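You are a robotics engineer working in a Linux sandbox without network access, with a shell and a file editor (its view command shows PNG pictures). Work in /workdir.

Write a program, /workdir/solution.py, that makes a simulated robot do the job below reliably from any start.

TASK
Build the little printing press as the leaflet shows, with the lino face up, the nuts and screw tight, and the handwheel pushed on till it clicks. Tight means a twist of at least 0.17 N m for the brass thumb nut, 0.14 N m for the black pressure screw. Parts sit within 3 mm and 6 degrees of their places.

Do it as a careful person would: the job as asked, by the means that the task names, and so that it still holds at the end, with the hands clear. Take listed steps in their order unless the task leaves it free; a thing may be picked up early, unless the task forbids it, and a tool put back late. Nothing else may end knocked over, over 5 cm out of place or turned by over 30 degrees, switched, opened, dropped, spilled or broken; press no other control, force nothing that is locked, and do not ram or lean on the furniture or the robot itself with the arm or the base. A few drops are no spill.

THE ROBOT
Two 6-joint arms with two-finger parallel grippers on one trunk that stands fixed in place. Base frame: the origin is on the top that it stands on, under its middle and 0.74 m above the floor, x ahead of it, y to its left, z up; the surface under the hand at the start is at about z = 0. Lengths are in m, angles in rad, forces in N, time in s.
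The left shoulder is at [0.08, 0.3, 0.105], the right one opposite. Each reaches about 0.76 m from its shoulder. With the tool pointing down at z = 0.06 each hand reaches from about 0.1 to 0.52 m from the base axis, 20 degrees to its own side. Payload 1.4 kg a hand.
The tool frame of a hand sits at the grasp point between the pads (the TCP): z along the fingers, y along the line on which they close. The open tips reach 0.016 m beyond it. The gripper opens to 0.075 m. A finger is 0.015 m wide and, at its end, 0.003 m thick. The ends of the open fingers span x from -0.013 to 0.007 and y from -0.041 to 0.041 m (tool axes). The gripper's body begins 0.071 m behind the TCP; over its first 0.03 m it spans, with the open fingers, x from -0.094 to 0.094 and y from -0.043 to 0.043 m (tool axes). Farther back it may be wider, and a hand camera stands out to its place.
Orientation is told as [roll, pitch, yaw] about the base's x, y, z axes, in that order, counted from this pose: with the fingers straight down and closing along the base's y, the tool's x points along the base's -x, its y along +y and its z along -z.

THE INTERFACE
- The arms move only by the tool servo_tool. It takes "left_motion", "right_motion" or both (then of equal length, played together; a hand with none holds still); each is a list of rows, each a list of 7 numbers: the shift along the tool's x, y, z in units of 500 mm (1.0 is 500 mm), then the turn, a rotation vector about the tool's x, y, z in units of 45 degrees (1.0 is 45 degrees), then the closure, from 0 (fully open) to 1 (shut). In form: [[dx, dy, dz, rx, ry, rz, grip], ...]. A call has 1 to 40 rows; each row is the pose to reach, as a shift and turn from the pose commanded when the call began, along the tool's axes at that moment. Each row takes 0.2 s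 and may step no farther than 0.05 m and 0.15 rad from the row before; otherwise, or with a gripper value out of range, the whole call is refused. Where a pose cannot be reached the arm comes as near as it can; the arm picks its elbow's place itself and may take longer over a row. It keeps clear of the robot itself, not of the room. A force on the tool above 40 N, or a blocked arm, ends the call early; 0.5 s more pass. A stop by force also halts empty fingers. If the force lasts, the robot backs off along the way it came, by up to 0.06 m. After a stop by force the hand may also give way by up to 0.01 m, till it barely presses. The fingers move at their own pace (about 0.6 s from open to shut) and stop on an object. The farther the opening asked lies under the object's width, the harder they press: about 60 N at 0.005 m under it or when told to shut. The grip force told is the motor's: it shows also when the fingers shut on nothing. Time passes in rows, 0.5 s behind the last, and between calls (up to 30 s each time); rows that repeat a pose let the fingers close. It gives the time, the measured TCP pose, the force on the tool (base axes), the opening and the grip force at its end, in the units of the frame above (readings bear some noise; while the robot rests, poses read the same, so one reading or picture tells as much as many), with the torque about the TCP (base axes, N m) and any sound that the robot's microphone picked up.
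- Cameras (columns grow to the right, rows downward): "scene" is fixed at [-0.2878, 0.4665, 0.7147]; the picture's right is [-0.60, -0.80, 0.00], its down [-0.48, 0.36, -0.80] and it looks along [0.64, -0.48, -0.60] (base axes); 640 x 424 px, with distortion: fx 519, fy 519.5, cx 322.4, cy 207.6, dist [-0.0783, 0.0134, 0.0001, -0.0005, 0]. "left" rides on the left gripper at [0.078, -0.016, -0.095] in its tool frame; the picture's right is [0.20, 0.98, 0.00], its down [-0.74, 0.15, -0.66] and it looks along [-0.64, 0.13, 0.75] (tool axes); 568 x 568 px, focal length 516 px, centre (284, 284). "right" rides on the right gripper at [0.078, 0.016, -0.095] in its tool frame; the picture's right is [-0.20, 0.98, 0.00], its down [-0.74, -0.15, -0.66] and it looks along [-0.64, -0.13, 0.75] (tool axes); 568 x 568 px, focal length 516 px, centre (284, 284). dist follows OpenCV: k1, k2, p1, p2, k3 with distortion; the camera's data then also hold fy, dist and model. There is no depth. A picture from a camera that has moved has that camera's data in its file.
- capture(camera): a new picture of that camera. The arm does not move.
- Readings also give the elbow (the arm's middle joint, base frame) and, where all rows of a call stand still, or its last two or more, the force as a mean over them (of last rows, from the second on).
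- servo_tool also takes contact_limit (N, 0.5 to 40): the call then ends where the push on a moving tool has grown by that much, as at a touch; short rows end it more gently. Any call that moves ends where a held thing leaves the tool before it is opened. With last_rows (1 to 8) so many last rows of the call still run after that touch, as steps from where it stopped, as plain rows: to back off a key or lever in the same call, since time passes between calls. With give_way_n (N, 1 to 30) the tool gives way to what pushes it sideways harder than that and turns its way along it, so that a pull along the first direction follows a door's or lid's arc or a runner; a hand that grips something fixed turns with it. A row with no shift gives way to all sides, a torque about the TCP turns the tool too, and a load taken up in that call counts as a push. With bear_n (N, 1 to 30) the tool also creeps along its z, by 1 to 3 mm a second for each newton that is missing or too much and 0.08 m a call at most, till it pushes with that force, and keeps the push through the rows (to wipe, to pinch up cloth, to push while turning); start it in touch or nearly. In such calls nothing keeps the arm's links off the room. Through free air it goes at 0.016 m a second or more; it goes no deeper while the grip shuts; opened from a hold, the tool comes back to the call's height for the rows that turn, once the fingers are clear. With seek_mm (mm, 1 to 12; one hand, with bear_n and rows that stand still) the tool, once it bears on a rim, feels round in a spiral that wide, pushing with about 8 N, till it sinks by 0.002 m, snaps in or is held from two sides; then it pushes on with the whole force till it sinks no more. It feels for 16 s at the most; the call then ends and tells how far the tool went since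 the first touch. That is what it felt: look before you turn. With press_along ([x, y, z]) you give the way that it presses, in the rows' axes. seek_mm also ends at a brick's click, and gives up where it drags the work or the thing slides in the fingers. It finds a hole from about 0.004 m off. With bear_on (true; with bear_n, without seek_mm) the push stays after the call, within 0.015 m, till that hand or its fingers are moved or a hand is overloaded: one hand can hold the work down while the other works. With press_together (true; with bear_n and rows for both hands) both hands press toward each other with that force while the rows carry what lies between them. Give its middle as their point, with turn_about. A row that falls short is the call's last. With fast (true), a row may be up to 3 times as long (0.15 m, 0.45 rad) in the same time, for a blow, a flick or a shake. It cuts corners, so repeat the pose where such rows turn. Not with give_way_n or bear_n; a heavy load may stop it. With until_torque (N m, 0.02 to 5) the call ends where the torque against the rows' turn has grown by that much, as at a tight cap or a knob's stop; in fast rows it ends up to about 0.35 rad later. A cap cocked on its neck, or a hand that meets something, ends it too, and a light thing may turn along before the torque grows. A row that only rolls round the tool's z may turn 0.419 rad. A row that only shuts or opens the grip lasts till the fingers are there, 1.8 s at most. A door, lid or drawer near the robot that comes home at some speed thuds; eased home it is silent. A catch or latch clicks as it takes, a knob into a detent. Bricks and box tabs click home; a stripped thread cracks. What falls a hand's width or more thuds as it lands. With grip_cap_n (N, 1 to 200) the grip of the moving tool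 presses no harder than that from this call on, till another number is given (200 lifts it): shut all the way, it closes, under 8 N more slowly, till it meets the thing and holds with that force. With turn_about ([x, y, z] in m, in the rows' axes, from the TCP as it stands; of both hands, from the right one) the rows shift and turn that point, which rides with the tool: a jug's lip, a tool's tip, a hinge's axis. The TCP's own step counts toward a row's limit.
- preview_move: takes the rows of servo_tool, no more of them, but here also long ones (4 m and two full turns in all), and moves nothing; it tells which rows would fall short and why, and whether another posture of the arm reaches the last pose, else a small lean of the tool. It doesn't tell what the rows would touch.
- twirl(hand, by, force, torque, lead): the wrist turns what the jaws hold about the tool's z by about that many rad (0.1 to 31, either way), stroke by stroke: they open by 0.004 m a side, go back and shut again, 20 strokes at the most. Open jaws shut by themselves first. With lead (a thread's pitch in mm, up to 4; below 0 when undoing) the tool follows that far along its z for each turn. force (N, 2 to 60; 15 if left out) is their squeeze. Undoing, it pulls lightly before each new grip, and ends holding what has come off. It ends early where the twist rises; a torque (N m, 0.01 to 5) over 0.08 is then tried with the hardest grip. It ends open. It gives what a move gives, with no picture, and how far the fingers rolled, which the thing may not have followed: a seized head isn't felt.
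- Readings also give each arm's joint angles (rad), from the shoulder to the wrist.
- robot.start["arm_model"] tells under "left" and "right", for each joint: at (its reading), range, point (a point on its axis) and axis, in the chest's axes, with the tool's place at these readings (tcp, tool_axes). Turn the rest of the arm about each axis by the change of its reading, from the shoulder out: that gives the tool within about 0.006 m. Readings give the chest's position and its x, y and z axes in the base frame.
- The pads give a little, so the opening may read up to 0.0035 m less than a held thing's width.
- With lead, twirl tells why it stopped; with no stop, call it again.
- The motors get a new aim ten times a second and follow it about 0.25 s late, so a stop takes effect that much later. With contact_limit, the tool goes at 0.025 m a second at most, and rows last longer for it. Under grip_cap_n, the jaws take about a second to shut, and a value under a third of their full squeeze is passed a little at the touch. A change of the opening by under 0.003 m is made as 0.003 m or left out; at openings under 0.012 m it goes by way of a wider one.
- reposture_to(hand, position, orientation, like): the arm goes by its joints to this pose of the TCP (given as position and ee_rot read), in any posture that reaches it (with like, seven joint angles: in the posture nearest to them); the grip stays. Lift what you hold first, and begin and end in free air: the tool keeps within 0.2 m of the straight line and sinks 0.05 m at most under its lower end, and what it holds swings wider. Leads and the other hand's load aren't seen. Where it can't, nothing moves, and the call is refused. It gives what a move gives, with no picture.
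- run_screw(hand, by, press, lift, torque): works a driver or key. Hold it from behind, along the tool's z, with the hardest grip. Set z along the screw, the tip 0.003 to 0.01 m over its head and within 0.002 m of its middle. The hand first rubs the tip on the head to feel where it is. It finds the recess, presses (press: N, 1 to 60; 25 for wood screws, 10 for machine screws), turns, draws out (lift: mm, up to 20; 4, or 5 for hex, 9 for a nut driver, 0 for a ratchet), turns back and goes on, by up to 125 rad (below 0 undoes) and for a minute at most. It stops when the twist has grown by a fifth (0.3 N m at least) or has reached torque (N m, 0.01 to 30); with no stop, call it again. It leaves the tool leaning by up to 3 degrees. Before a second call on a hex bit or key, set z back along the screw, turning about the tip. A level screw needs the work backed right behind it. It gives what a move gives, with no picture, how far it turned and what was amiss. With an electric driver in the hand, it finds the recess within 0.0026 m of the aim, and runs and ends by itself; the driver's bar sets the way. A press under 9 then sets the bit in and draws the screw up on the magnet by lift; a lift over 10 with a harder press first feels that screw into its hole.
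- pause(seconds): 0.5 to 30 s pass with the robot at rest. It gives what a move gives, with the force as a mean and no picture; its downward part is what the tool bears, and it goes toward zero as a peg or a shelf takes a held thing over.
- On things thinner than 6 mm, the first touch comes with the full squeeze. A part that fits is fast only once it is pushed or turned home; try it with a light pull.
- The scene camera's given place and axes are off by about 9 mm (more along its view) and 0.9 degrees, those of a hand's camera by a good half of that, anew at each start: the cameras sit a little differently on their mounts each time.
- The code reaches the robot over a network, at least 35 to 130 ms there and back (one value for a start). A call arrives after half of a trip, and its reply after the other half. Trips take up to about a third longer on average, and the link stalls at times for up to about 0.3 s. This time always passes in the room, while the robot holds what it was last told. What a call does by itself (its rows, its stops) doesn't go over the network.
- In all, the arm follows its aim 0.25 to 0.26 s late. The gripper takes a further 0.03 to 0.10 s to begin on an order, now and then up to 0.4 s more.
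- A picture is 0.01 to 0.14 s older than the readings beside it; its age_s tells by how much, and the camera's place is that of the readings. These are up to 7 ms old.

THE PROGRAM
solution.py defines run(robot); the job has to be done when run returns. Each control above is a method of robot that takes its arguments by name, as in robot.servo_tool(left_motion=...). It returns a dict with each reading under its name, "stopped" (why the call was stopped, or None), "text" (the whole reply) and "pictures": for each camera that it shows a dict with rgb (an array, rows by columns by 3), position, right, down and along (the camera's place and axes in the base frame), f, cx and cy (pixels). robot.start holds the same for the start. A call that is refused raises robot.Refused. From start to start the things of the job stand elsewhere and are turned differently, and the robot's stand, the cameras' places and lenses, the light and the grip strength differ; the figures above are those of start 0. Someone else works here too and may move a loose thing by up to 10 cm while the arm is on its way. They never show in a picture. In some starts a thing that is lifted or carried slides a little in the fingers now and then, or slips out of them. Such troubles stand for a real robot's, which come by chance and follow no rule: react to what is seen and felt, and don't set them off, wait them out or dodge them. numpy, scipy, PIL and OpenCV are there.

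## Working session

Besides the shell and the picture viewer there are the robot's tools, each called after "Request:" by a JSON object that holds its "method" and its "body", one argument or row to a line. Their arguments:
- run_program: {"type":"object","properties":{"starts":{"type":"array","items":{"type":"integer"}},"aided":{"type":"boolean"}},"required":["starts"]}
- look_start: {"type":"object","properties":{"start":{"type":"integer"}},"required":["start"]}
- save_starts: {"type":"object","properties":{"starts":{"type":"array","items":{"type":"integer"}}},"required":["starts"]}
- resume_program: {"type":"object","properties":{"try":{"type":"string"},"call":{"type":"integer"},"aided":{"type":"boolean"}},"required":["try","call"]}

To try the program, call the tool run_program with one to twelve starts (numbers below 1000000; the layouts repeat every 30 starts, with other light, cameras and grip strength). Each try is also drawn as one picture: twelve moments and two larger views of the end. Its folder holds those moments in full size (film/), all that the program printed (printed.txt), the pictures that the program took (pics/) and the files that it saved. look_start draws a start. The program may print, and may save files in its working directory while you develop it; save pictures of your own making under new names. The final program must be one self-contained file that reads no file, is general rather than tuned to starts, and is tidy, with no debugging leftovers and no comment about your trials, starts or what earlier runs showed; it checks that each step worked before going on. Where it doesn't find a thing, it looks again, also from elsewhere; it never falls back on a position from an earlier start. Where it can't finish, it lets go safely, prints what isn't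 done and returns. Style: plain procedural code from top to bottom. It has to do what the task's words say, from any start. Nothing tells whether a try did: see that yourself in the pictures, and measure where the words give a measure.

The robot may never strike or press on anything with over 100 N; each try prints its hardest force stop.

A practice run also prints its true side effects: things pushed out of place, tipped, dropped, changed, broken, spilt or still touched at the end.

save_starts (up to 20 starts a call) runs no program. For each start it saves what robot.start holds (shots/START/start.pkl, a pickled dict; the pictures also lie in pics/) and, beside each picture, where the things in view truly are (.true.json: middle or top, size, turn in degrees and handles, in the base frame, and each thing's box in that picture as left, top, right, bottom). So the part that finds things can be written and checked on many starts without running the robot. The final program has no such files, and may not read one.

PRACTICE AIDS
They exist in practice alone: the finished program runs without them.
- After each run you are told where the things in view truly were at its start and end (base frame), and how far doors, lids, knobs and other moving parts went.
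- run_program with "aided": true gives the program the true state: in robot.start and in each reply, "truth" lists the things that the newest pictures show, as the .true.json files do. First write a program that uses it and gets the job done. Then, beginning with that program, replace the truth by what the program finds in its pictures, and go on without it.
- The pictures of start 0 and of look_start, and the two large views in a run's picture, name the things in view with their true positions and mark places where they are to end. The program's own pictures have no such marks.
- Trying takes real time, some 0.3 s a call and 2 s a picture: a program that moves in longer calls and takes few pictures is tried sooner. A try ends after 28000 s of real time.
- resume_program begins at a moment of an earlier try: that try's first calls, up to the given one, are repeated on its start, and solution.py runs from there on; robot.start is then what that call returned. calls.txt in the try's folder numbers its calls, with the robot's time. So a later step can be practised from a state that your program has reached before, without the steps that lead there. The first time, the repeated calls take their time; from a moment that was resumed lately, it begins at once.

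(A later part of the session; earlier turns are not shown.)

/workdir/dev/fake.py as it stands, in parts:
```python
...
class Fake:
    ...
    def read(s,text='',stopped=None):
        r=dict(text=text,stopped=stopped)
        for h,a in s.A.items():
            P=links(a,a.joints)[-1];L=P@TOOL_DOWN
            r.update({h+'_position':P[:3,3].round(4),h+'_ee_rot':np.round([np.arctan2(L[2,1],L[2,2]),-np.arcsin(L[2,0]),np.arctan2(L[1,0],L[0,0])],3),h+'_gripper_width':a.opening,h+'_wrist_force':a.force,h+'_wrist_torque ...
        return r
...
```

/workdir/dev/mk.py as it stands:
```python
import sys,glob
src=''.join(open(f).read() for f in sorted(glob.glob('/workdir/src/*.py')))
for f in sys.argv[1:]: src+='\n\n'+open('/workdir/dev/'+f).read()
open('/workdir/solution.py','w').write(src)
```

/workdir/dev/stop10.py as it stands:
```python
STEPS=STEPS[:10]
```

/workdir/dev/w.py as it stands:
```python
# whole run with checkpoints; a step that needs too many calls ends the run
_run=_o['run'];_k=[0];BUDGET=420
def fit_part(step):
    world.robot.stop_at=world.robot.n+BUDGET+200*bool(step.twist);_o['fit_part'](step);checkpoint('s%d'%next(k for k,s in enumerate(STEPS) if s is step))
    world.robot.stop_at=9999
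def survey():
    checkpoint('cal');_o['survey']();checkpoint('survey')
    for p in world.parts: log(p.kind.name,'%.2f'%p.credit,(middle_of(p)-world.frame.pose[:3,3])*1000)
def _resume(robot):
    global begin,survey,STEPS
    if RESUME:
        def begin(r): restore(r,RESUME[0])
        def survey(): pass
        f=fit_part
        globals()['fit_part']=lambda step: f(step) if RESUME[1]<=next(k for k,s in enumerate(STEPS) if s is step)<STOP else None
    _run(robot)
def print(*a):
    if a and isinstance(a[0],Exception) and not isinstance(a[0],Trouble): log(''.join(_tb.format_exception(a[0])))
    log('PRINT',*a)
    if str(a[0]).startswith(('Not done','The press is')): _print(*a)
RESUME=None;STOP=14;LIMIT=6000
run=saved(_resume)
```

```bash
cd /workdir; cat src/h_planning.py src/j_screwing.py src/j_wheel.py src/k_job.py src/z_run.py
```

```text
# ---------------------------------------------------------------- choosing grasps
# The hand comes and goes straight from above, so a map of heights tells where it has room.

MAP_CORNER, MAP_SIZE = np.array([-0.2, -0.9]), np.array([1000, 1800])
HOVER = 0.045


def height_map(things):
    """The top of the highest thing over each square millimetre."""
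    heights = np.zeros(MAP_SIZE, np.float32)
    for thing in things:
        for solid, planes in zip(thing.shape.solids, np.split(thing.shape.planes, thing.shape.first[1:])):
            corners = (apply(thing.pose, solid)[:, :2] - MAP_CORNER) / MM
            low, high = (np.clip(end, 0, MAP_SIZE).astype(int) for end in (corners.min(0), corners.max(0) + 2))
            patch = np.s_[low[0]:high[0], low[1]:high[1]]
            normals = planes[:, :3] @ thing.pose[:3, :3].T
            rise = np.where(np.abs(normals[:, 2]) < 1e-6, 1e-6, normals[:, 2])
            cells = np.moveaxis(np.mgrid[patch], 0, 2) * MM + MAP_CORNER
            levels = (normals @ thing.pose[:3, 3] - planes[:, 3] - cells @ normals[:, :2].T) / rise
            top = levels[..., rise > 0].min(2)
            heights[patch] = np.maximum(heights[patch], top * (top > levels[..., rise < 0].max(2)))
    return heights


def widened(heights, radius):
    return cv2.dilate(heights, cv2.getStructuringElement(cv2.MORPH_ELLIPSE, (2 * radius + 1,) * 2))


def headroom(heights, points):
    """How far the lowest of some points is above the map."""
    cells = ((points[..., :2] - MAP_CORNER) / MM + 0.5).astype(int).clip(0, MAP_SIZE - 1)
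    return (points[..., 2] - heights[cells[..., 0], cells[..., 1]]).min(-1)


def maps_around(part, tight, roomy, resting=False):
    """Maps of all but a part, widened by the room that the hand needs and by the room that it likes."""
    heights = height_map(obstacles(part))
    sink = headroom(heights, apply(part.pose, part.shape.hull_points)) if resting else 0
    heights += np.clip(sink, -0.006, 0.005) * (sink < 0.005)
    return widened(heights, tight), widened(heights, roomy)


def reach_costs(arm, tools, shifts):
    """The strain of the worst posture that the tools have at these shifts."""
    costs, partner = np.zeros(tools.shape[:-2]), other(arm)
    for shift in shifts:
        open_ = np.isfinite(costs)
        joints = joints_for(arm, moved(shift) @ tools[open_])
        if partner.held:
            joints[~(ball_gap(balls(arm, joints), RADII, balls(partner, partner.joints), RADII) > 0.03)] = np.nan
        costs[open_] = np.maximum(costs[open_], strain(arm, joints, 0.02 if arm.held else 0.06))
    return costs


def way_out(tool):
    """The steepest way up along the faces that the fingers close on."""
    return unit(Z - tool[2, 1] * tool[:3, 1])


def grasp_costs(arm, kind, grasps, pose, maps, shifts, drop=0, releasing=False):
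    """For each twin and grasp on a part at a pose: a cost, and how far above the pose the hand has to stop."""
    tools = (pose @ kind.twins)[:, None] @ grasps.poses
    slants, stops = np.abs(tools[..., :3, 1] @ unit(shifts[0])), np.zeros(tools.shape[:2])
    costs = np.where((tools[..., 2, 2] < 0.2) & (slants < (0.2 if releasing else 0.6)), 0.4 * (1 + tools[..., 2, 2]) + 2 * slants, np.inf)
    costs[np.isfinite(costs)] += reach_costs(arm, tools[np.isfinite(costs)], shifts)
    for failure in world.failures:
        costs += 2 * np.exp(-np.sum(((tools - failure) / [0.7, 0.7, 0.7, 0.03]) ** 2, axis=(2, 3)))
    for t, g in zip(*np.nonzero(np.isfinite(costs))):
        opening = min(grasps.widths[g] + 7, 75) if releasing else grasps.openings[g]
        points = apply(tools[t, g].astype(np.float32), hand_points(arm.side, int(grasps.widths[g]), int(opening)))
        if slants[t, g] > 0.1:
            points = np.vstack([points, points + 0.02 * way_out(tools[t, g])])
        stops[t, g] = max(0, MM - headroom(maps[0], points))
        squeeze = np.clip(2 * MM - stops[t, g] - headroom(maps[1], points), 0, 0.008)
        costs[t, g] += np.inf if stops[t, g] > drop else 80 * stops[t, g] + 150 * squeeze
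    return costs, stops


def grasps_of(kind):
    """The grasps on a kind in which the pads have enough to hold and the rest of the hand keeps off."""
    if kind.grasps is None:
        pad = box(np.arange(-12, 6.5), [0], np.arange(-8, 16)) * MM
        pad = pad[depth(fingers_shape(0), pad + MM * Y) < 0]
        rows = []
        for closing, width, middles in kind.grips:
            for middle, turn, reach, sign in itertools.product(middles, np.arange(0, 360, 7.5), (13, 9, 2), (1, -1)[:2 - kind.round]):
                ahead = rigid(closing * np.radians(turn))[:3, :3] @ np.roll(closing, 1)
                pose = from_axes(np.cross(sign * closing, ahead), sign * closing, ahead, np.multiply(middle, MM)) @ moved((MM, 0, -reach * MM))
                area = min((depth(kind.shape, apply(pose, pad + side * (width / 2 - 1) * MM * Y)) < 0).sum() for side in (1, -1))
                lever = length(np.multiply(middle, MM) - kind.shape.centre)
                if area > 24 and gap(hand_shape(1, width + 7), pose, kind.shape, HERE) > 1.5 * MM:
                    cost = 40 / area + 100 * lever * (1 + kind.weight) / np.sqrt(area) + 0.3 * (reach > 9) + 0.6 * (width < 12)
                    rows.append((pose, width, min(75, np.ptp(kind.shape.corners @ closing) / MM + 12), cost))
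        kind.grasps = Record(**dict(zip(("poses", "widths", "openings", "costs"), map(np.array, zip(*rows)))))
    return kind.grasps


def fitted(name):
    return next((part for part in world.parts if part.state == "fitted" and part.kind.name == name), None)


def base_of(step):
    return fitted(step.base) or world.frame


def base_pose(step):
    """The frame's pose as the part that a step builds on has it."""
    base = base_of(step)
    return base.pose if base is world.frame else base.pose @ invert(base.step.seat)


def way_of(step):
    return world.frame.pose[:3, :3] @ step.way


def seat_costs(arm, kind, grasps, step, maps):
    """For each twin and grasp: the cost of setting a part in, and how far above its seat it is let go."""
    shifts = [way_of(step) * (step.gates[0] + 0.005), np.zeros(3)]
    costs, stops = grasp_costs(arm, kind, grasps, base_pose(step) @ step.entry, maps, shifts, step.drop + 2 * MM * bool(arm.held), True)
    return np.where(arm.side * step.way[1] < 0, np.inf, costs), stops


def free_spots(part, count):
    """Places on the board with room round them, spread over what the arms reach."""
    taken = height_map(obstacles(part)) > BOARD_TOP + 0.004
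    room = cv2.distanceTransform((~taken).astype(np.uint8), cv2.DIST_L2, 3) * MM
    inset = part.shape.radius / MM
    spots = apply(world.fixtures[1].pose, box(np.arange(inset - 165, 100, 10), np.arange(-300, 301, 10), [0]) * MM)
    cells = ((spots[:, :2] - MAP_CORNER) / MM).astype(int)
    space = np.minimum(room[cells[:, 0], cells[:, 1]] - part.shape.radius, length(spots[:, :2] - middle_of(world.frame)[:2]) - 0.11)
    chosen = []
    for aim in np.linspace(-0.15, 0.2, count):
        worth = space.clip(None, 0.04) - 0.15 * length(spots[:, :2] - (0.25, aim)) - (space < 0.012)
        chosen.append(spots[worth.argmax()])
    return np.unique(chosen, axis=0)


def table_costs(arm, kind, grasps, poses):
    """For each pose on the open table and each grasp: a rough cost of the best twin."""
    costs = np.full((len(poses), len(kind.twins), len(grasps.poses)), np.inf)
    corners = np.array([hand_shape(arm.side, int(opening)).corners for opening in grasps.openings])
    for k, pose in enumerate(poses):
        tools = (pose @ kind.twins)[:, None] @ grasps.poses
        lowest = np.einsum("tgd,gnd->tgn", tools[..., 2, :3], corners).min(2) + tools[..., 2, 3]
        fine = (tools[..., 2, 2] < -0.2) & (np.abs(tools[..., 2, 1]) < 0.2) & (lowest > BOARD_TOP + 0.5 * MM)
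        costs[k][fine] = reach_costs(arm, tools[fine], [HOVER * Z, 0 * Z]) + 0.8 * (1 + tools[fine][:, 2, 2])
    return costs.min(1)


def table_poses(part):
    """Steady poses in which a part can be put down."""
    kind = part.kind
    ups = {"screw": [X], "nut": [Z, -Z, X], "handwheel": [Y, -Y]}.get(kind.name, kind.ups)
    return np.array([moved(spot) @ pose for spot in free_spots(part, 3) for pose in rest_poses(kind, ups, 30)])


def shifted_poses(part):
    """Poses on free spots of the board in which a part lies the same way up as now."""
    level = resting(part.shape, part.pose[2, :3])
    return np.array([moved(spot) @ turn @ level for spot in free_spots(part, 5) for turn in spin(2, np.arange(12) * PI / 6)])


def regrasp_costs(part, picks, seats, toll):
    """Poses to put a part down in, and for each of them, each arm and each grasp the cost of going on that way."""
    kind, grasps = part.kind, grasps_of(part.kind)
    poses, maps = table_poses(part), maps_around(part, 2, 8)
    table = np.stack([table_costs(arm, kind, grasps, poses) for arm in world.arms], axis=1)
    checked = set()
    while True:
        onward = seats
        for _ in range(4):
            values = (table + grasps.costs + onward).min((1, 2)) + toll
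            through = table + values[:, None, None]
            onward = np.minimum(seats, through.min(0))
        first = (through + picks).min((1, 2)).argmin()
        second = (through + table[first] + grasps.costs).min((1, 2)).argmin()
        if {first, second} <= checked or len(checked) > 24:
            return poses, through
        for k in {first, second} - checked:
            checked.add(k)
            table[k] = [grasp_costs(arm, kind, grasps, poses[k], maps, [HOVER * Z, 0 * Z], MM)[0].min(0) for arm in world.arms]


def plan(part, step, toll):
    """The arm and grasp to take a part with, and the poses to put it down in, best first, if it cannot go straight in.

    toll is the cost of putting it down and taking it anew. Where no grasp leads on, the part is only moved into the open."""
    kind, grasps = part.kind, grasps_of(part.kind)
    near, far = maps_around(part, 2, 8, True), maps_around(part, 2, 4)
    picks, stops = np.swapaxes([grasp_costs(arm, kind, grasps, part.pose, near, [HOVER * Z, 0 * Z], 8 * MM) for arm in world.arms], 0, 1)
    picks += grasps.costs + 400 * stops
    deep = np.where(stops > 3 * MM, np.inf, picks)
    onward = seats = np.array([seat_costs(arm, kind, grasps, step, far)[0].min(0) for arm in world.arms])
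    if not (deep.min(1) + seats).min() < (seats + grasps.costs).min() + toll + 1:
        poses, through = regrasp_costs(part, deep.min(1), seats, toll)
        onward = np.minimum(seats, through.min(0))
    totals = deep + onward[:, None]
    stuck = not np.isfinite(totals.min())
    if not np.isfinite(picks.min()):
        doubt(part)
        raise Trouble("there is no way to take the %s" % kind.name)
    a, t, g = np.unravel_index((picks if stuck else totals).argmin(), totals.shape)
    pose = invert(part.pose) @ moved(stops[a, t, g] * Z) @ part.pose @ kind.twins[t] @ grasps.poses[g]
    grasp = Record(pose=pose, width=grasps.widths[g], opening=grasps.openings[g], cost=totals.min())
    if stuck:
        return world.arms[a], grasp, list(shifted_poses(part))
    if onward[a, g] == seats[a, g]:
        return world.arms[a], grasp, []
    return world.arms[a], grasp, [poses[k] for k in np.argsort(through[:, a, g])[:12] if np.isfinite(through[k, a, g])]


# ---------------------------------------------------------------- screwing down
# The wrist cannot hold the hand upright over the press, so the hand leans and swings round the part's axis.

TIP_CORNERS = fingers_shape(0).corners[fingers_shape(0).corners[:, 2] > 0.015]
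KNURLS = {"nut": (22, 5.5), "screw": (30, 35)}
SWING = np.radians(7.5)


def turning_pose(part, step):
    """The arm, its pose on the part's base point and the angle for the longest easy stroke."""
    width, height = KNURLS[step.name]
    heights, best = widened(height_map(obstacles(part)), 4), (np.inf,)
    seat = base_pose(step)[:3, :3] @ step.seat[:3, 3] + base_pose(step)[:3, 3]
    for arm, lean in itertools.product(world.arms, np.radians(np.arange(-60, 61, 5))):
        tool = rigid(lean * Y) @ TOOL_DOWN
        ends = apply(tool, TIP_CORNERS) * (X + Z)
        tools = spin(2, -SWING * np.arange(48)) @ moved(height * MM * Z - ends[ends[:, 2].argmin()]) @ tool
        costs = reach_costs(arm, moved(seat) @ tools, [0 * Z, (part.pose[2, 3] - seat[2] + 0.012) * Z])
        fine = np.isfinite(costs)
        costs[fine] += 99 * (headroom(heights, apply_all(moved(seat) @ tools[fine], hand_points(arm.side, width, width + 24))) < 3 * MM)
        worst = np.maximum.accumulate([np.roll(costs, -k) for k in range(21)])[4:] + 40 / np.arange(4, 21)[:, None] + abs(lean)
        count, first = np.unravel_index(worst.argmin(), worst.shape)
        best = min(best, (worst.min(), arm, tools[first], (count + 4) * SWING), key=lambda choice: choice[0])
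    if best[0] > 50:
        raise Trouble("the hands have no room to turn the %s" % step.name)
    return best[1:]


def swung(tool, point, angles, shift):
    """A pose turned clockwise about the upright through a point, and shifted in step with the turn."""
    return [moved(shift * (k + 1) / len(angles)) @ turned_about(point, -angle * Z) @ tool for k, angle in enumerate(angles)]


def screw_down(part, step):
    """Turns a part down its thread stroke by stroke: lightly till it resists, then slowly and firmly till it is tight."""
    arm, grasp, span = turning_pose(part, step)
    width = KNURLS[step.name][0]
    park(other(arm))
    set_fingers(arm, (width + 24) * MM)
    travel(arm, joints_for(arm, moved(part.pose[:3, 3] + 0.012 * Z) @ grasp))
    drift, stops, turned = np.zeros(3), 0, 0
    try:
        while turned < 12 * 2 * PI:
            if not refit(snap(arm), part, (3, 3, 3, 0.3, 0.3, 0.3) if turned == 0 else (0.5, 0.5, 1, 0.3, 0.3, 0.3)) and turned == 0:
                raise Trouble("the %s is not seen between the fingers" % step.name)
            point = part.pose[:3, 3]
            glide(arm, moved(point) @ grasp)
            set_fingers(arm, 0, 60 if stops else 18)
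            if abs(arm.opening / MM + 1 - width) > 3:
                raise Trouble("the fingers did not close well on the %s" % step.name)
            start, droop = tool_of(arm), arm.droop
            angles = np.linspace(0, span / 2, 25)[1:] if stops else np.linspace(0, span, int(span / 0.11) + 2)[1:]
            path = swung(start, point, angles, drift * angles[-1] / span - 2 * MM * Z)
            follow(arm, postures_for(arm, path), until_torque=step.twist + 0.12 if stops else 0.14)
            stopped, angle = "torque" in (world.reading["stopped"] or ""), -twist(tool_of(arm) @ invert(start))[5]
            log('stroke',stops,stopped,'%.2f'%angle,'h %.1f'%((point-(base_pose(step)@step.seat)[:3,3])[2]*1000),(tool_of(arm) - turned_about(point, -angle * Z) @ start)[:3, 3]*1000,*ft(arm))
            if angle > 0.8 * span:
                drift = (drift + (tool_of(arm) - turned_about(point, -angle * Z) @ start)[:3, 3] * (X + Y)) / 2
            arm.droop = droop
            relax(arm)
            set_fingers(arm, (width + 24) * MM)
            stops, turned = (stops + 1 if stops < 2 or angle < 0.4 else 2) * stopped, turned + max(angle, 0.3)
            if stops == 3:
                return True
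            follow(arm, postures_for(arm, swung(raised(start, 4 * MM), point, np.arange(max(angle, 0.1), 0, -0.11), 0 * Z)))
    finally:
        set_fingers(arm, (width + 24) * MM)
        withdraw(arm, 0.04)
    return False


# ---------------------------------------------------------------- pushing the handwheel on

def bear(arm, tool, point, force):
    """Holds a pose with the commands so far ahead that the hand pushes on one of its points with a force."""
    aim = postures_for(arm, [tool])[0] + arm.droop + lead_for(arm, point, force)
    send(arm, spaced(arm, arm.aim, aim, 0.004, 0.03) + [aim] * 2)


def steady_press(way):
    """Bears down on the bridge with the free hand's fingertips, leaning against a push. Gives that hand's arm."""
    way = unit(-Z - 0.42 * way)
    arm, tool = poking_pose(fitted("bridge"), apply(world.frame.pose, np.array([4, 42, 131.9]) * MM), way, 0)
    bring_tips(arm, tool, way)
    bear(arm, tool, TIP_CORNERS.mean(0), 4 * way)
    bear(arm, tool_of(arm), TIP_CORNERS.mean(0), 27 * way)
    return arm


def push_on(arm, way):
    """Pushes the held handwheel along its shaft ever harder till it clicks. Tells whether it did."""
    hub, start = invert(arm.held.grasp)[:3, 3], tool_of(arm)

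    def push(force):
        bear(arm, raised(start, (tool_of(arm) - start)[:3, 3] @ way, way), hub, force * way)

    helper = steady_press(way)
    try:
        for force in range(6, 37, 3):
            push(force)
            if world.clicked:
                break
        push(0)
    finally:
        relax(helper)
        withdraw(helper, HOVER)
    return world.clicked


# ---------------------------------------------------------------- the job

def empty_hands():
    for arm in world.arms:
        if arm.held:
            put_down(arm, table_poses(arm.held))


def settle(part, step):
    """Brings a part that was set in all the way home."""
    tight = not step.twist
    for attempt in range(6):
        if check_place(part, step, step.seat if attempt else step.entry) and tight and (attempt or step.direct):
            return
        shift, turn = offset_from(part, base_pose(step) @ step.seat)
        if length(turn) > 0.3 or length(shift[:2]) > (4 * MM if step.twist else 25 * MM):
            break
        if step.twist:
            tight = screw_down(part, step)
        else:
            push_home(part, step)
    part.state, part.credit = "loose", 2
    raise Trouble("the %s does not sit in its place" % step.name)


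def fit_part(step):
    """Does one step of the leaflet."""
    part = None
    for attempt in range(14):
        try:
            empty_hands()
            if not part or part.state != "set":
                part = find(world.kinds[step.name])
                arm, grasp, downs = plan(part, step, 2.5 + attempt)
                pick(arm, part, grasp)
                if downs:
                    put_down(arm, downs)
                    continue
                set_in(arm, step)
            if step.name != "handwheel":
                settle(part, step)
            part.state, part.step = "fitted", step
            return map_ground()
        except FAULTS as trouble:
            print(trouble)
    raise Trouble("the %s could not be fitted" % step.name)


def keep_bed_home():
    """Pushes the bed back where later work has slid it along. Tells whether it is at its place."""
    bed, lino = fitted("bed"), fitted("lino")
    for attempt in range(4):
        before = bed.pose
        try:
            if attempt:
                push_home(bed, bed.step)
            if check_place(bed, bed.step, bed.step.seat):
                return True
        except FAULTS as trouble:
            print(trouble)
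        finally:
            lino.pose = bed.pose @ invert(before) @ lino.pose
    return False


def begin(robot):
    """Finds the press frame, and calibrates both arms with it."""
    world.robot, world.kinds, world.chance = robot, make_kinds(), np.random.default_rng(0)
    world.arms = [make_arm(robot.start, name) for name in ("left", "right")]
    world.fixtures, world.parts, world.failures, world.mistakes, world.margin = [], [], [], [], 0.035
    take(robot.start)
    for arm in world.arms:
        arm.aim, arm.sample = arm.joints, make_view(robot.start["pictures"][arm.name], HERE)
        find_fingers(arm, [arm.sample])
    find_frame()
    for arm in world.arms:
        calibrate(arm)
    world.margin, world.unseen, world.looker = 0.012, promise(CELLS), None
    map_ground()


def clear_away():
    """Puts down what is still held, and draws both hands back."""
    for action in [empty_hands] + [functools.partial(park, arm) for arm in world.arms]:
        try:
            action()
        except FAULTS as trouble:
            print(trouble)


def run(robot):
    undone = ["fit the " + step.name for step in STEPS]
    try:
        begin(robot)
        survey()
        for step in STEPS:
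            fit_part(step)
            undone.pop(0)
            if step.name == "lino":
                keep_bed_home()
        if not keep_bed_home():
            undone.append("bring the bed back to its place")
    except FAULTS as trouble:
        print(trouble)
    clear_away()
    print("Not done: " + ", ".join(undone) if undone else "The press is built.")
```

```bash
cd /workdir; cat src/i_handling.py
```

```text
# ---------------------------------------------------------------- taking and putting down

IN_HAND = np.array([2, 0.5, 2, 1, 4, 1])
ON_FRAME = (1, 1, 0.3, 0.2, 0.2, 0.7)


def raised(pose, height, way=Z):
    return moved(height * way) @ pose


def tool_of(arm):
    return tool_at(arm, arm.joints)


def withdraw(arm, height, way=Z):
    """Draws the hand straight back, as far as the arm allows."""
    lifts = np.array([raised(tool_of(arm), lift, way) for lift in np.linspace(0, max(height, MM), 12)])
    fine = np.isfinite(strain(arm, joints_for(arm, lifts), 0))
    follow(arm, line_to(arm, lifts[max(np.append(fine, False).argmin() - 1, 0)]))


def stray(part, pose):
    """How far a part's corners lie from where they would at a pose, or at any that looks the same."""
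    corners = part.shape.cloud
    return length(apply_all(pose @ part.kind.twins, corners) - apply(part.pose, corners)).max(1).min()


def nearest_twin(kind, pose, like):
    """The pose that looks the same as pose and is turned most like another."""
    twins = pose @ kind.twins
    twin = twins[np.sum(twins[:, :3, :3] * like[:3, :3], axis=(1, 2)).argmax()]
    if kind.round:
        old, new = like[:3, :3] @ kind.axis, twin[:3, :3] @ kind.axis
        twin[:3, :3] = (rigid(unit(np.cross(old, new)) * angle_between(old, new)) @ like)[:3, :3]
    return twin


def refit(view, part, spread):
    """Fits a part anew near its known pose. Tells whether it shows there."""
    known = part.pose
    score, share = best_fit(view, part, [known], spread, 18 + 3 * spread[0])
    seen = score > 0.66 and share > 0.25 and tint_score(view, part, scenery()) > 0.3
    part.pose = nearest_twin(part.kind, part.pose, known) if seen else known
    return seen


def hand_tie(view, part, spread):
    return tie(view, invert(view.arm.eye), part, part.grasp, spread)


def fit_held(view, slack=1):
    """Finds how the part sits in the fingers of the hand that took a picture. Gives the fit's score."""
    part, fits = view.arm.held, []
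    tool = view.pose @ invert(view.arm.eye)
    strays = world.chance.normal(size=(40, 6)) * IN_HAND * slack * np.repeat([MM, PI / 180], 3)
    poses = np.array([tool @ untwist(step) @ invert(part.grasp) for step in strays])
    for part.pose in [tool @ invert(part.grasp)] + [pose for _, pose in slide(view, part.shape, poses, 4, 1)[:3]]:
        adjust([part], [(view, part)], [hand_tie(view, part, IN_HAND * slack)], scenery(), np.geomspace(5, 1, 8))
        fits.append((fit_score(view, part, scenery())[0], part.pose))
        if fits[-1][0] > 0.85:
            break
    score, pose = max(fits, key=lambda fit: fit[0])
    part.pose = nearest_twin(part.kind, pose, tool @ invert(part.grasp))
    part.grasp = invert(part.pose) @ tool
    return score


def pick(arm, part, grasp):
    """Takes a part. The hand's camera leads the fingers round it."""
    park(other(arm))
    set_fingers(arm, grasp.opening * MM)
    way = way_out(part.pose @ grasp.pose)
    world.failures.append(part.pose @ grasp.pose)
    travel(arm, joints_for(arm, raised(part.pose @ grasp.pose, HOVER, way)))
    try:
        for height, spread in ((HOVER / 2, (10, 10, 5, 4, 4, 6)), (0, (2, 2, 2, 2, 2, 2))):
            known = part.pose
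            if not refit(snap(arm), part, spread) or stray(part, known) > 0.02:
                raise Trouble("the %s is not where it was seen" % part.kind.name)
            short = glide(arm, raised(part.pose @ grasp.pose, height, way), height > 0) @ way
        if short > 4 * MM:
            raise Trouble("the fingers do not get round the %s" % part.kind.name)
        part.grasp, part.width = invert(part.pose) @ tool_of(arm), grasp.width
        set_fingers(arm, 0)
        if abs(arm.opening / MM + 1 - grasp.width) > 3:
            set_fingers(arm, grasp.opening * MM)
            raise Trouble("the fingers did not close well on the %s" % part.kind.name)
        part.grasp[:3, 3] -= part.grasp[:3, 1] * ((part.grasp[:3, 3] - grasp.pose[:3, 3]) @ part.grasp[:3, 1])
        arm.held, part.state, part.spare_poses = part, "held", shifted_poses(part)
    finally:
        withdraw(arm, HOVER, Z if arm.held else way)
    fit_held(snap(arm))
    world.failures.pop()


def let_go(arm, state):
    relax(arm)
    part, arm.held = arm.held, None
    part.state = state
    set_fingers(arm, min(part.width + 7, 75) * MM)


def held_grasp(part):
    return Record(poses=part.grasp[None], widths=[part.width], openings=[part.width])


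def put_down(arm, poses):
    """Puts the held part on the board, in the first of these poses that the hand has room for."""
    part = arm.held
    maps = maps_around(part, 2, 8)
    for drop, pose in [*itertools.product((4 * MM, 12 * MM), poses), *itertools.product((4 * MM, 20 * MM, 50 * MM), part.spare_poses)]:
        costs, _ = grasp_costs(arm, part.kind, held_grasp(part), pose, maps, [HOVER * Z, drop * Z], drop, True)
        if np.isfinite(costs).any():
            tool = pose @ part.kind.twins[costs.argmin()] @ part.grasp
            park(other(arm))
            travel(arm, joints_for(arm, raised(tool, HOVER)))
            advance(arm, raised(tool, -6 * MM))
            let_go(arm, "loose")
            return withdraw(arm, HOVER)
    raise Trouble("there is no place to put the %s down" % part.kind.name)


# ---------------------------------------------------------------- setting parts in

def landmarks(view):
    """The frame, and those of its parts that show in a view."""
    return [world.frame] + [part for part in world.parts if part.state == "fitted" and share_in_sight(view, part) > 0.3]


def register(view):
    """Corrects a view's pose, and with it the arm's, by the press in it. Tells whether the press shows."""
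    known, marks, fits = view.pose, landmarks(view), []
    belief = tie(ORIGIN, known, view, HERE, (4, 4, 4, 1, 1, 1))
    for shift in likely_shifts(view, marks, scenery(), 0.009) + [np.zeros(3)]:
        view.pose = moved(-shift) @ known
        adjust([view], [(view, mark) for mark in marks], [belief], scenery(), np.geomspace(5, 1, 8))
        scores, shares = np.transpose([fit_score(view, mark, scenery()) for mark in marks])
        fits.append((np.average(scores, weights=shares * [len(mark.shape.edges) for mark in marks] + 1e-6), view.pose))
        if fits[-1][0] > 0.78:
            break
    score, pose = max(fits, key=lambda fit: fit[0])
    view.pose = pose if score > 0.64 else known
    view.score = score
    if score > 0.72 and min(length(sighting[0] - view.joints) for sighting in view.arm.sightings) > 0.15:
        note_sighting(view)
    move_view(view, view.pose)
    return score > 0.64


def move_view(view, pose):
    arm = view.arm
    view.pose, arm.offset = pose, pose @ invert(camera_at(arm, view.joints)) @ arm.offset
    if arm.held:
        arm.held.pose = tool_of(arm) @ invert(arm.held.grasp)


def watch(arm, path):
    """Brings the other hand's camera to where it sees the held part from the side, clear of the arm's path."""
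    part, watcher = arm.held, other(arm)
    swept = balls(arm, path).reshape(-1, 3)
    own, last = (unit(camera_at(each, each.joints)[:3, 3] - middle_of(part)) for each in (arm, watcher))

    def dislike(joints, ways):
        room = ball_gap(balls(watcher, joints), RADII, swept, np.tile(RADII, len(path)))
        return np.where(room > 0.015, 4 * (ways @ own) ** 2 + 4 * (ways[:, 2] - 0.4) ** 2 + 2 * (ways @ last > 0.96), np.inf)

    set_fingers(watcher, FULL_OPENING)
    return look_at(watcher, part, 0.19 + part.shape.radius / 2, 0.37, dislike)


def measure(own, side, base):
    """Finds a held part and its base in the frame, from the hand's own picture and the other's. Tells whether that shows it."""
    arm, part = own.arm, own.arm.held
    views = [view for view in (own, side) if register(view) or view is own]
    fit_held(own)
    ties = [tie(ORIGIN, view.pose, view, HERE, (1, 1, 3, 0.3, 0.3, 0.3)) for view in views] + [hand_tie(own, part, IN_HAND)]
    bases = without([base], [world.frame])
    ties += [anchor(base, ON_FRAME) for base in bases]
    free, fits = [part] + views + bases, []
    known = [item.pose for item in free]
    depths = np.array([raised(part.pose, off, unit(middle_of(part) - own.pose[:3, 3])) for off in np.arange(-14, 15, 2) * MM])
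    for start in [part.pose] + [pose for _, pose in slide(side, part.shape, depths, 6, 1)[:2 * len(views) - 2]]:
        for item, pose in zip(free, [start] + known[1:]):
            item.pose = pose
        adjust(free, list(itertools.product(views, [part, world.frame] + bases)), ties, scenery(), np.geomspace(5, 1, 8))
        scores = [fit_score(view, part, scenery())[0] for view in views]
        fits.append((sum(scores) - 0.04 * bool(fits), scores[-1], [item.pose for item in free]))
        if scores[-1] > 0.82:
            break
    _, score, poses = max(fits, key=lambda fit: fit[0])
    for item, pose in zip(free, poses):
        item.pose = pose
    tool = own.pose @ invert(arm.eye)
    part.grasp = invert(nearest_twin(part.kind, part.pose, tool @ invert(part.grasp))) @ tool
    for view in views:
        move_view(view, view.pose)
    return len(views) > 1 and score > 0.6


def line_up(arm, step, entry, gate, tolerance):
    """Brings the held part to a gate before its place, till both cameras see it in line."""
    part, watcher, seen = arm.held, other(arm), True
    for attempt in range(8):
        glide(arm, raised(base_pose(step) @ entry, gate, way_of(step)) @ part.grasp)
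        if seen and shows(watcher, part):
            side = snap(watcher)
        else:
            side = watch(arm, line_to(arm, base_pose(step) @ entry @ part.grasp, 0.03))
        seen = measure(snap(arm), side, base_of(step)) or attempt > 2
        misses = apply(part.pose, part.shape.cloud) - apply(base_pose(step) @ entry, part.shape.cloud)
        if seen and length(np.cross(misses, way_of(step))).max() < tolerance * (1 + 0.2 * attempt):
            return
    raise Trouble("the %s cannot be lined up" % part.kind.name)


def lower_in(arm, step, tool, stop, scatter):
    """Lowers the held part toward a pose, up to stop before it. Tells whether it got far enough."""
    way = way_of(step)
    aside = moved(np.cross(world.chance.normal(size=3), way) * scatter)
    if glide(arm, aside @ raised(tool, max(step.gates[-1] - 0.012, stop), way), False) @ way < 2.5 * MM:
        if (tool_of(arm) - tool)[:3, 3] @ way < stop + 3 * MM or advance(arm, raised(tool, stop, way)) < 5 * MM:
            glide(arm, raised(tool, stop, way), False)
    return (tool_of(arm) - tool)[:3, 3] @ way < step.guided


def tap_in(arm, step, tool):
    """Taps on the rim with the held part, each time at the likeliest spot that is left. Tells whether it sank in."""
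    way, hub = way_of(step), invert(arm.held.grasp)[:3, 3]
    spots = np.cross(world.chance.normal(0, 1.5 * MM, (400, 3)), way)
    chances, drift = np.exp(-0.5 * (length(spots) / (1.2 * MM)) ** 2), np.zeros(3)
    for _ in range(6):
        spot = spots[chances.argmax()]
        glide(arm, raised(moved(spot - drift) @ tool, step.rim + 3.5 * MM, way))
        glide(arm, raised(moved(spot - drift) @ tool, step.rim - 1.5 * MM, way), False, lead_for(arm, hub, -3.5 * way))
        miss = apply(tool_of(arm), hub) - apply(tool, hub)
        landed = miss - way * (miss @ way)
        log('tap', spot * 1000, miss * 1000)
        if length(landed) > 4.5 * MM:
            break
        if miss @ way < step.guided:
            glide(arm, moved(landed) @ tool, False, lead_for(arm, hub, -1.5 * way))
            log('sunk', (apply(tool_of(arm), hub) - apply(tool, hub)) * 1000)
            return True
        drift += 0.4 * (landed - spot)
        chances *= 1 - 0.6 * np.exp(-(length(spots - landed) / MM) ** 2)
    return False


def set_in(arm, step):
    """Carries the held part to its place, sets it in and lets go."""
    part, way = arm.held, way_of(step)
    costs, stops = seat_costs(arm, part.kind, held_grasp(part), step, maps_around(part, 1, 4))
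    if not np.isfinite(costs.min()):
        raise Trouble("the %s does not sit well in the fingers" % part.kind.name)
    entry, stop = step.entry @ part.kind.twins[costs.argmin()], stops.ravel()[costs.argmin()] - MM

    def tool_out(height):
        return raised(base_pose(step) @ entry, height, way) @ part.grasp

    def still_out():
        return (tool_of(arm) - tool_out(0))[:3, 3] @ way

    park(other(arm))
    travel(arm, joints_for(arm, tool_out(step.gates[0] + 0.005)))
    try:
        line_up(arm, step, entry, step.gates[0], 3 * MM)
        for attempt in range(4 if step.rim else 6):
            line_up(arm, step, entry, step.gates[-1], (1.7 if step.rim else 1) * MM)
            world.clicked = False
            home = tap_in(arm, step, tool_out(0)) if step.rim else lower_in(arm, step, tool_out(0), stop, 0.25 * MM * attempt)
            if home and (step.name != "handwheel" or push_on(arm, -way)):
                return let_go(arm, "set")
        world.failures.append(tool_out(0))
        raise Trouble("the %s does not go in" % part.kind.name)
    finally:
        withdraw(arm, step.gates[0] + 0.005 - still_out(), way)


def shows(arm, thing):
    view = foreseen(arm, arm.joints)
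    return length(view.pose[:3, 3] - middle_of(thing)) < 0.4 and share_in_sight(view, thing) > 0.35


def offset_from(part, place):
    """The shift of a part's middle from a place, and the way that its top leans, both in the axes of the place."""
    relative = invert(nearest_twin(part.kind, place, part.pose)) @ part.pose
    turn = place[:3, :3].T @ nearest_twin(part.kind, place, part.pose)[:3, :3]
    return turn @ (apply(relative, part.shape.centre) - part.shape.centre), turn @ twist(relative)[3:]


def is_at(part, place):
    shift, turn = offset_from(part, place)
    return length(shift) < 2.2 * MM and abs(shift[2]) < 1.5 * MM and length(turn) < np.radians(4)


def check_place(part, step, place):
    """Looks at a part and its base, and once more from elsewhere if the part seems off. Tells whether it is at a place."""
    bases = without([base_of(step)], [world.frame])
    guesses = [base_pose(step) @ place, nearest_twin(part.kind, part.pose, base_pose(step) @ place)]
    part.pose, tried, views = guesses[0], [np.zeros(3)], []
    for attempt, arm in enumerate(sorted(world.arms, key=lambda arm: (not shows(arm, part), -arm.opening)) * 2):
        before = part.pose
        if attempt == 0 and shows(arm, part):
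            view = snap(arm)
        else:
            park(other(arm))
            set_fingers(arm, FULL_OPENING)
            view = look_at(arm, part, 0.19 + part.shape.radius / 2, 0.33, lambda joints, ways: 2 * (ways @ np.array(tried).T).max(1))
        tried.append(unit(view.pose[:3, 3] - middle_of(part)))
        score, share = best_fit(view, part, guesses, (2, 2, 4, 2, 2, 2)) if register(view) else (0, 0)
        if score < 0.7 or share < 0.25:
            part.pose = before
            continue
        views.append(view)
        beliefs = [anchor(part, [0.5] * 6, nearest_twin(part.kind, guesses[0], part.pose))] + [anchor(base, ON_FRAME) for base in bases]
        adjust([part] + bases, list(itertools.product(views, [part] + bases)), beliefs, scenery(), (5, 4, 3, 2, 1.5, 1, 1))
        part.pose = nearest_twin(part.kind, part.pose, guesses[0])
        if is_at(part, base_pose(step) @ place) or len(views) > 1:
            break
    if not views:
        if part.state != "fitted":
            forget(part)
        raise Trouble("the %s is not seen in its place" % part.kind.name)
    return is_at(part, base_pose(step) @ place)


def poking_pose(part, point, way, distance):
    """An arm and a pose in which its shut fingertips touch a point of a part, with room to push on."""
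    before, after = (widened(height_map(obstacles(apart)), 1) for apart in (None, part))
    tips = fingers_shape(0).corners[fingers_shape(0).corners[:, 2] > 0.015]
    yaw, pitch, roll = world.chance.uniform(-1, 1, (3, 4000)) * [[PI], [1.2], [0.6]]
    tools = spin(2, yaw) @ spin(1, pitch) @ spin(0, roll) @ TOOL_DOWN
    ends = apply_all(tools, tips - tips.mean(0))
    tools[:, :3, 3] = point - tools[:, :3, :3] @ tips.mean(0) - way * (ends @ way).max(1)[:, None]
    arms = [arm for arm in world.arms if not arm.held]
    costs = np.array([reach_costs(arm, tools, [HOVER * Z - 0.006 * way, distance * way]) for arm in arms]) - 2 * tools[:, :3, 2] @ way
    for a, k in zip(*np.unravel_index(np.argsort(costs, axis=None)[:np.isfinite(costs).sum()], costs.shape)):
        points = apply(tools[k], hand_points(arms[a].side, 0, 0))
        if min(headroom(before, points - 0.006 * way), headroom(after, points + distance * way)) > 1.5 * MM:
            return arms[a], tools[k]
    raise Trouble("the fingertips do not get at the %s" % part.kind.name)


def bring_tips(arm, tool, way):
    """Brings the shut fingertips to just before a pose in which they touch something."""
    park(other(arm))
    set_fingers(arm, 0)
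    travel(arm, joints_for(arm, raised(tool, HOVER * Z - 0.006 * way, 1)))
    for height in (HOVER / 3, 0):
        register(snap(arm))
        glide(arm, raised(tool, height * Z - 0.006 * way, 1))
    register(snap(arm))


def push_home(part, step):
    """Pushes a part that stands off its place along one axis. A flat one is slid toward its lower side."""
    seat = base_pose(step) @ step.seat
    part.pose = nearest_twin(part.kind, part.pose, seat)
    shift, turn = offset_from(part, seat)
    if step.name in ("bed", "lino"):
        shift = (shift + 0.03 * np.cross(Z, turn)) * (X + Y)
    back = np.sign(shift) * (np.abs(shift) == np.abs(shift).max())
    way = -seat[:3, :3] @ back
    face = part.shape.centre + back * (part.shape.high - part.shape.centre)
    path = apply(seat, face) - apply(part.pose, face)
    distance = max(path @ way, 0) + (1.2 * MM if step.name == "lino" else 0.2 * MM)
    arm, tool = poking_pose(part, apply(part.pose, face) + (path - way * (path @ way)) / 3, way, distance)
    bring_tips(arm, tool, way)
    glide(arm, raised(tool, distance, way), False)
    withdraw(arm, 0.012, -way)
    withdraw(arm, HOVER + 0.03)
    part.pose = moved(distance * way) @ part.pose
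```

```bash
export OMP_NUM_THREADS=1 OPENBLAS_NUM_THREADS=1; mkdir -p /tmp/w; cd /tmp/w; time timeout 560 python /workdir/dev/fake.py 15 spy.py w.py stop10.py 2>&1 | tail -20; tail -5 log.txt; cat /workdir/dev/sm
```

```text
== start 15
  !! 80 left hand hits board by 2.6
  !! 80 left bearing hits board by 2.7
  (put bearing down, drop -9)
  !! 106 left bearing hits frame by 2.0
  !! 110 left hand hits frame by 5.9
  !! 233 right lino hits board by 3.0
  !! 261 right hand hits lino by 2.5
  !! 325 right hand hits rubber roller by 2.3
  !! 347 left block hits board by 2.8
  (put block down, drop -10)
  !! 404 left yoke hits block by 2.5
  !! 418 right bridge hits board by 4.5
  !! 430 right bridge hits frame by 4.9
The press is built.
real 134 s cpu 134 s calls 441
rows 3476 pictures 135
432   press [ 0.1 -0.3  1. ] F [0. 0. 0.]
436 seat bridge True 0.94/0.98/0.96 [  0.3  -0.1 121.9   0.1  -0.1   0. ] 
436 checkpoint s9 sim 0 real 134
440 seat bed True 0.72/0.48/0.69 [-1.  -0.1 50.2 -0.   0.2 -0.1] 
441 PRINT The press is built.
#!/bin/bash
# sm RUN : summary of troubles
for d in /workdir/runs/$1_start${2:-*}; do echo "== ${d##*_}"; grep -aE "PRINT|checkpoint|STOPPED|Error" $d/log.txt | grep -av "torque grew\|held thing left" | awk '/checkpoint/{printf "%s:%s ", $3,$1; next}{n=$1; $1="";$2=""; m=substr($0,3,70); if(m==last){printf "+%s ",n}else{printf "\n   %s %s ",n,m}; last=m}' | sed 's/ the / /g'; echo; done
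real	2m15.445s
user	2m8.166s
sys	0m6.853s
```

```bash
cd /workdir; sed -i 's/LIMIT=6000/LIMIT=8000/' dev/w.py; python dev/mk.py spy.py w.py; python -c "import ast;ast.parse(open('solution.py').read())"
```

```text
(no output)
```

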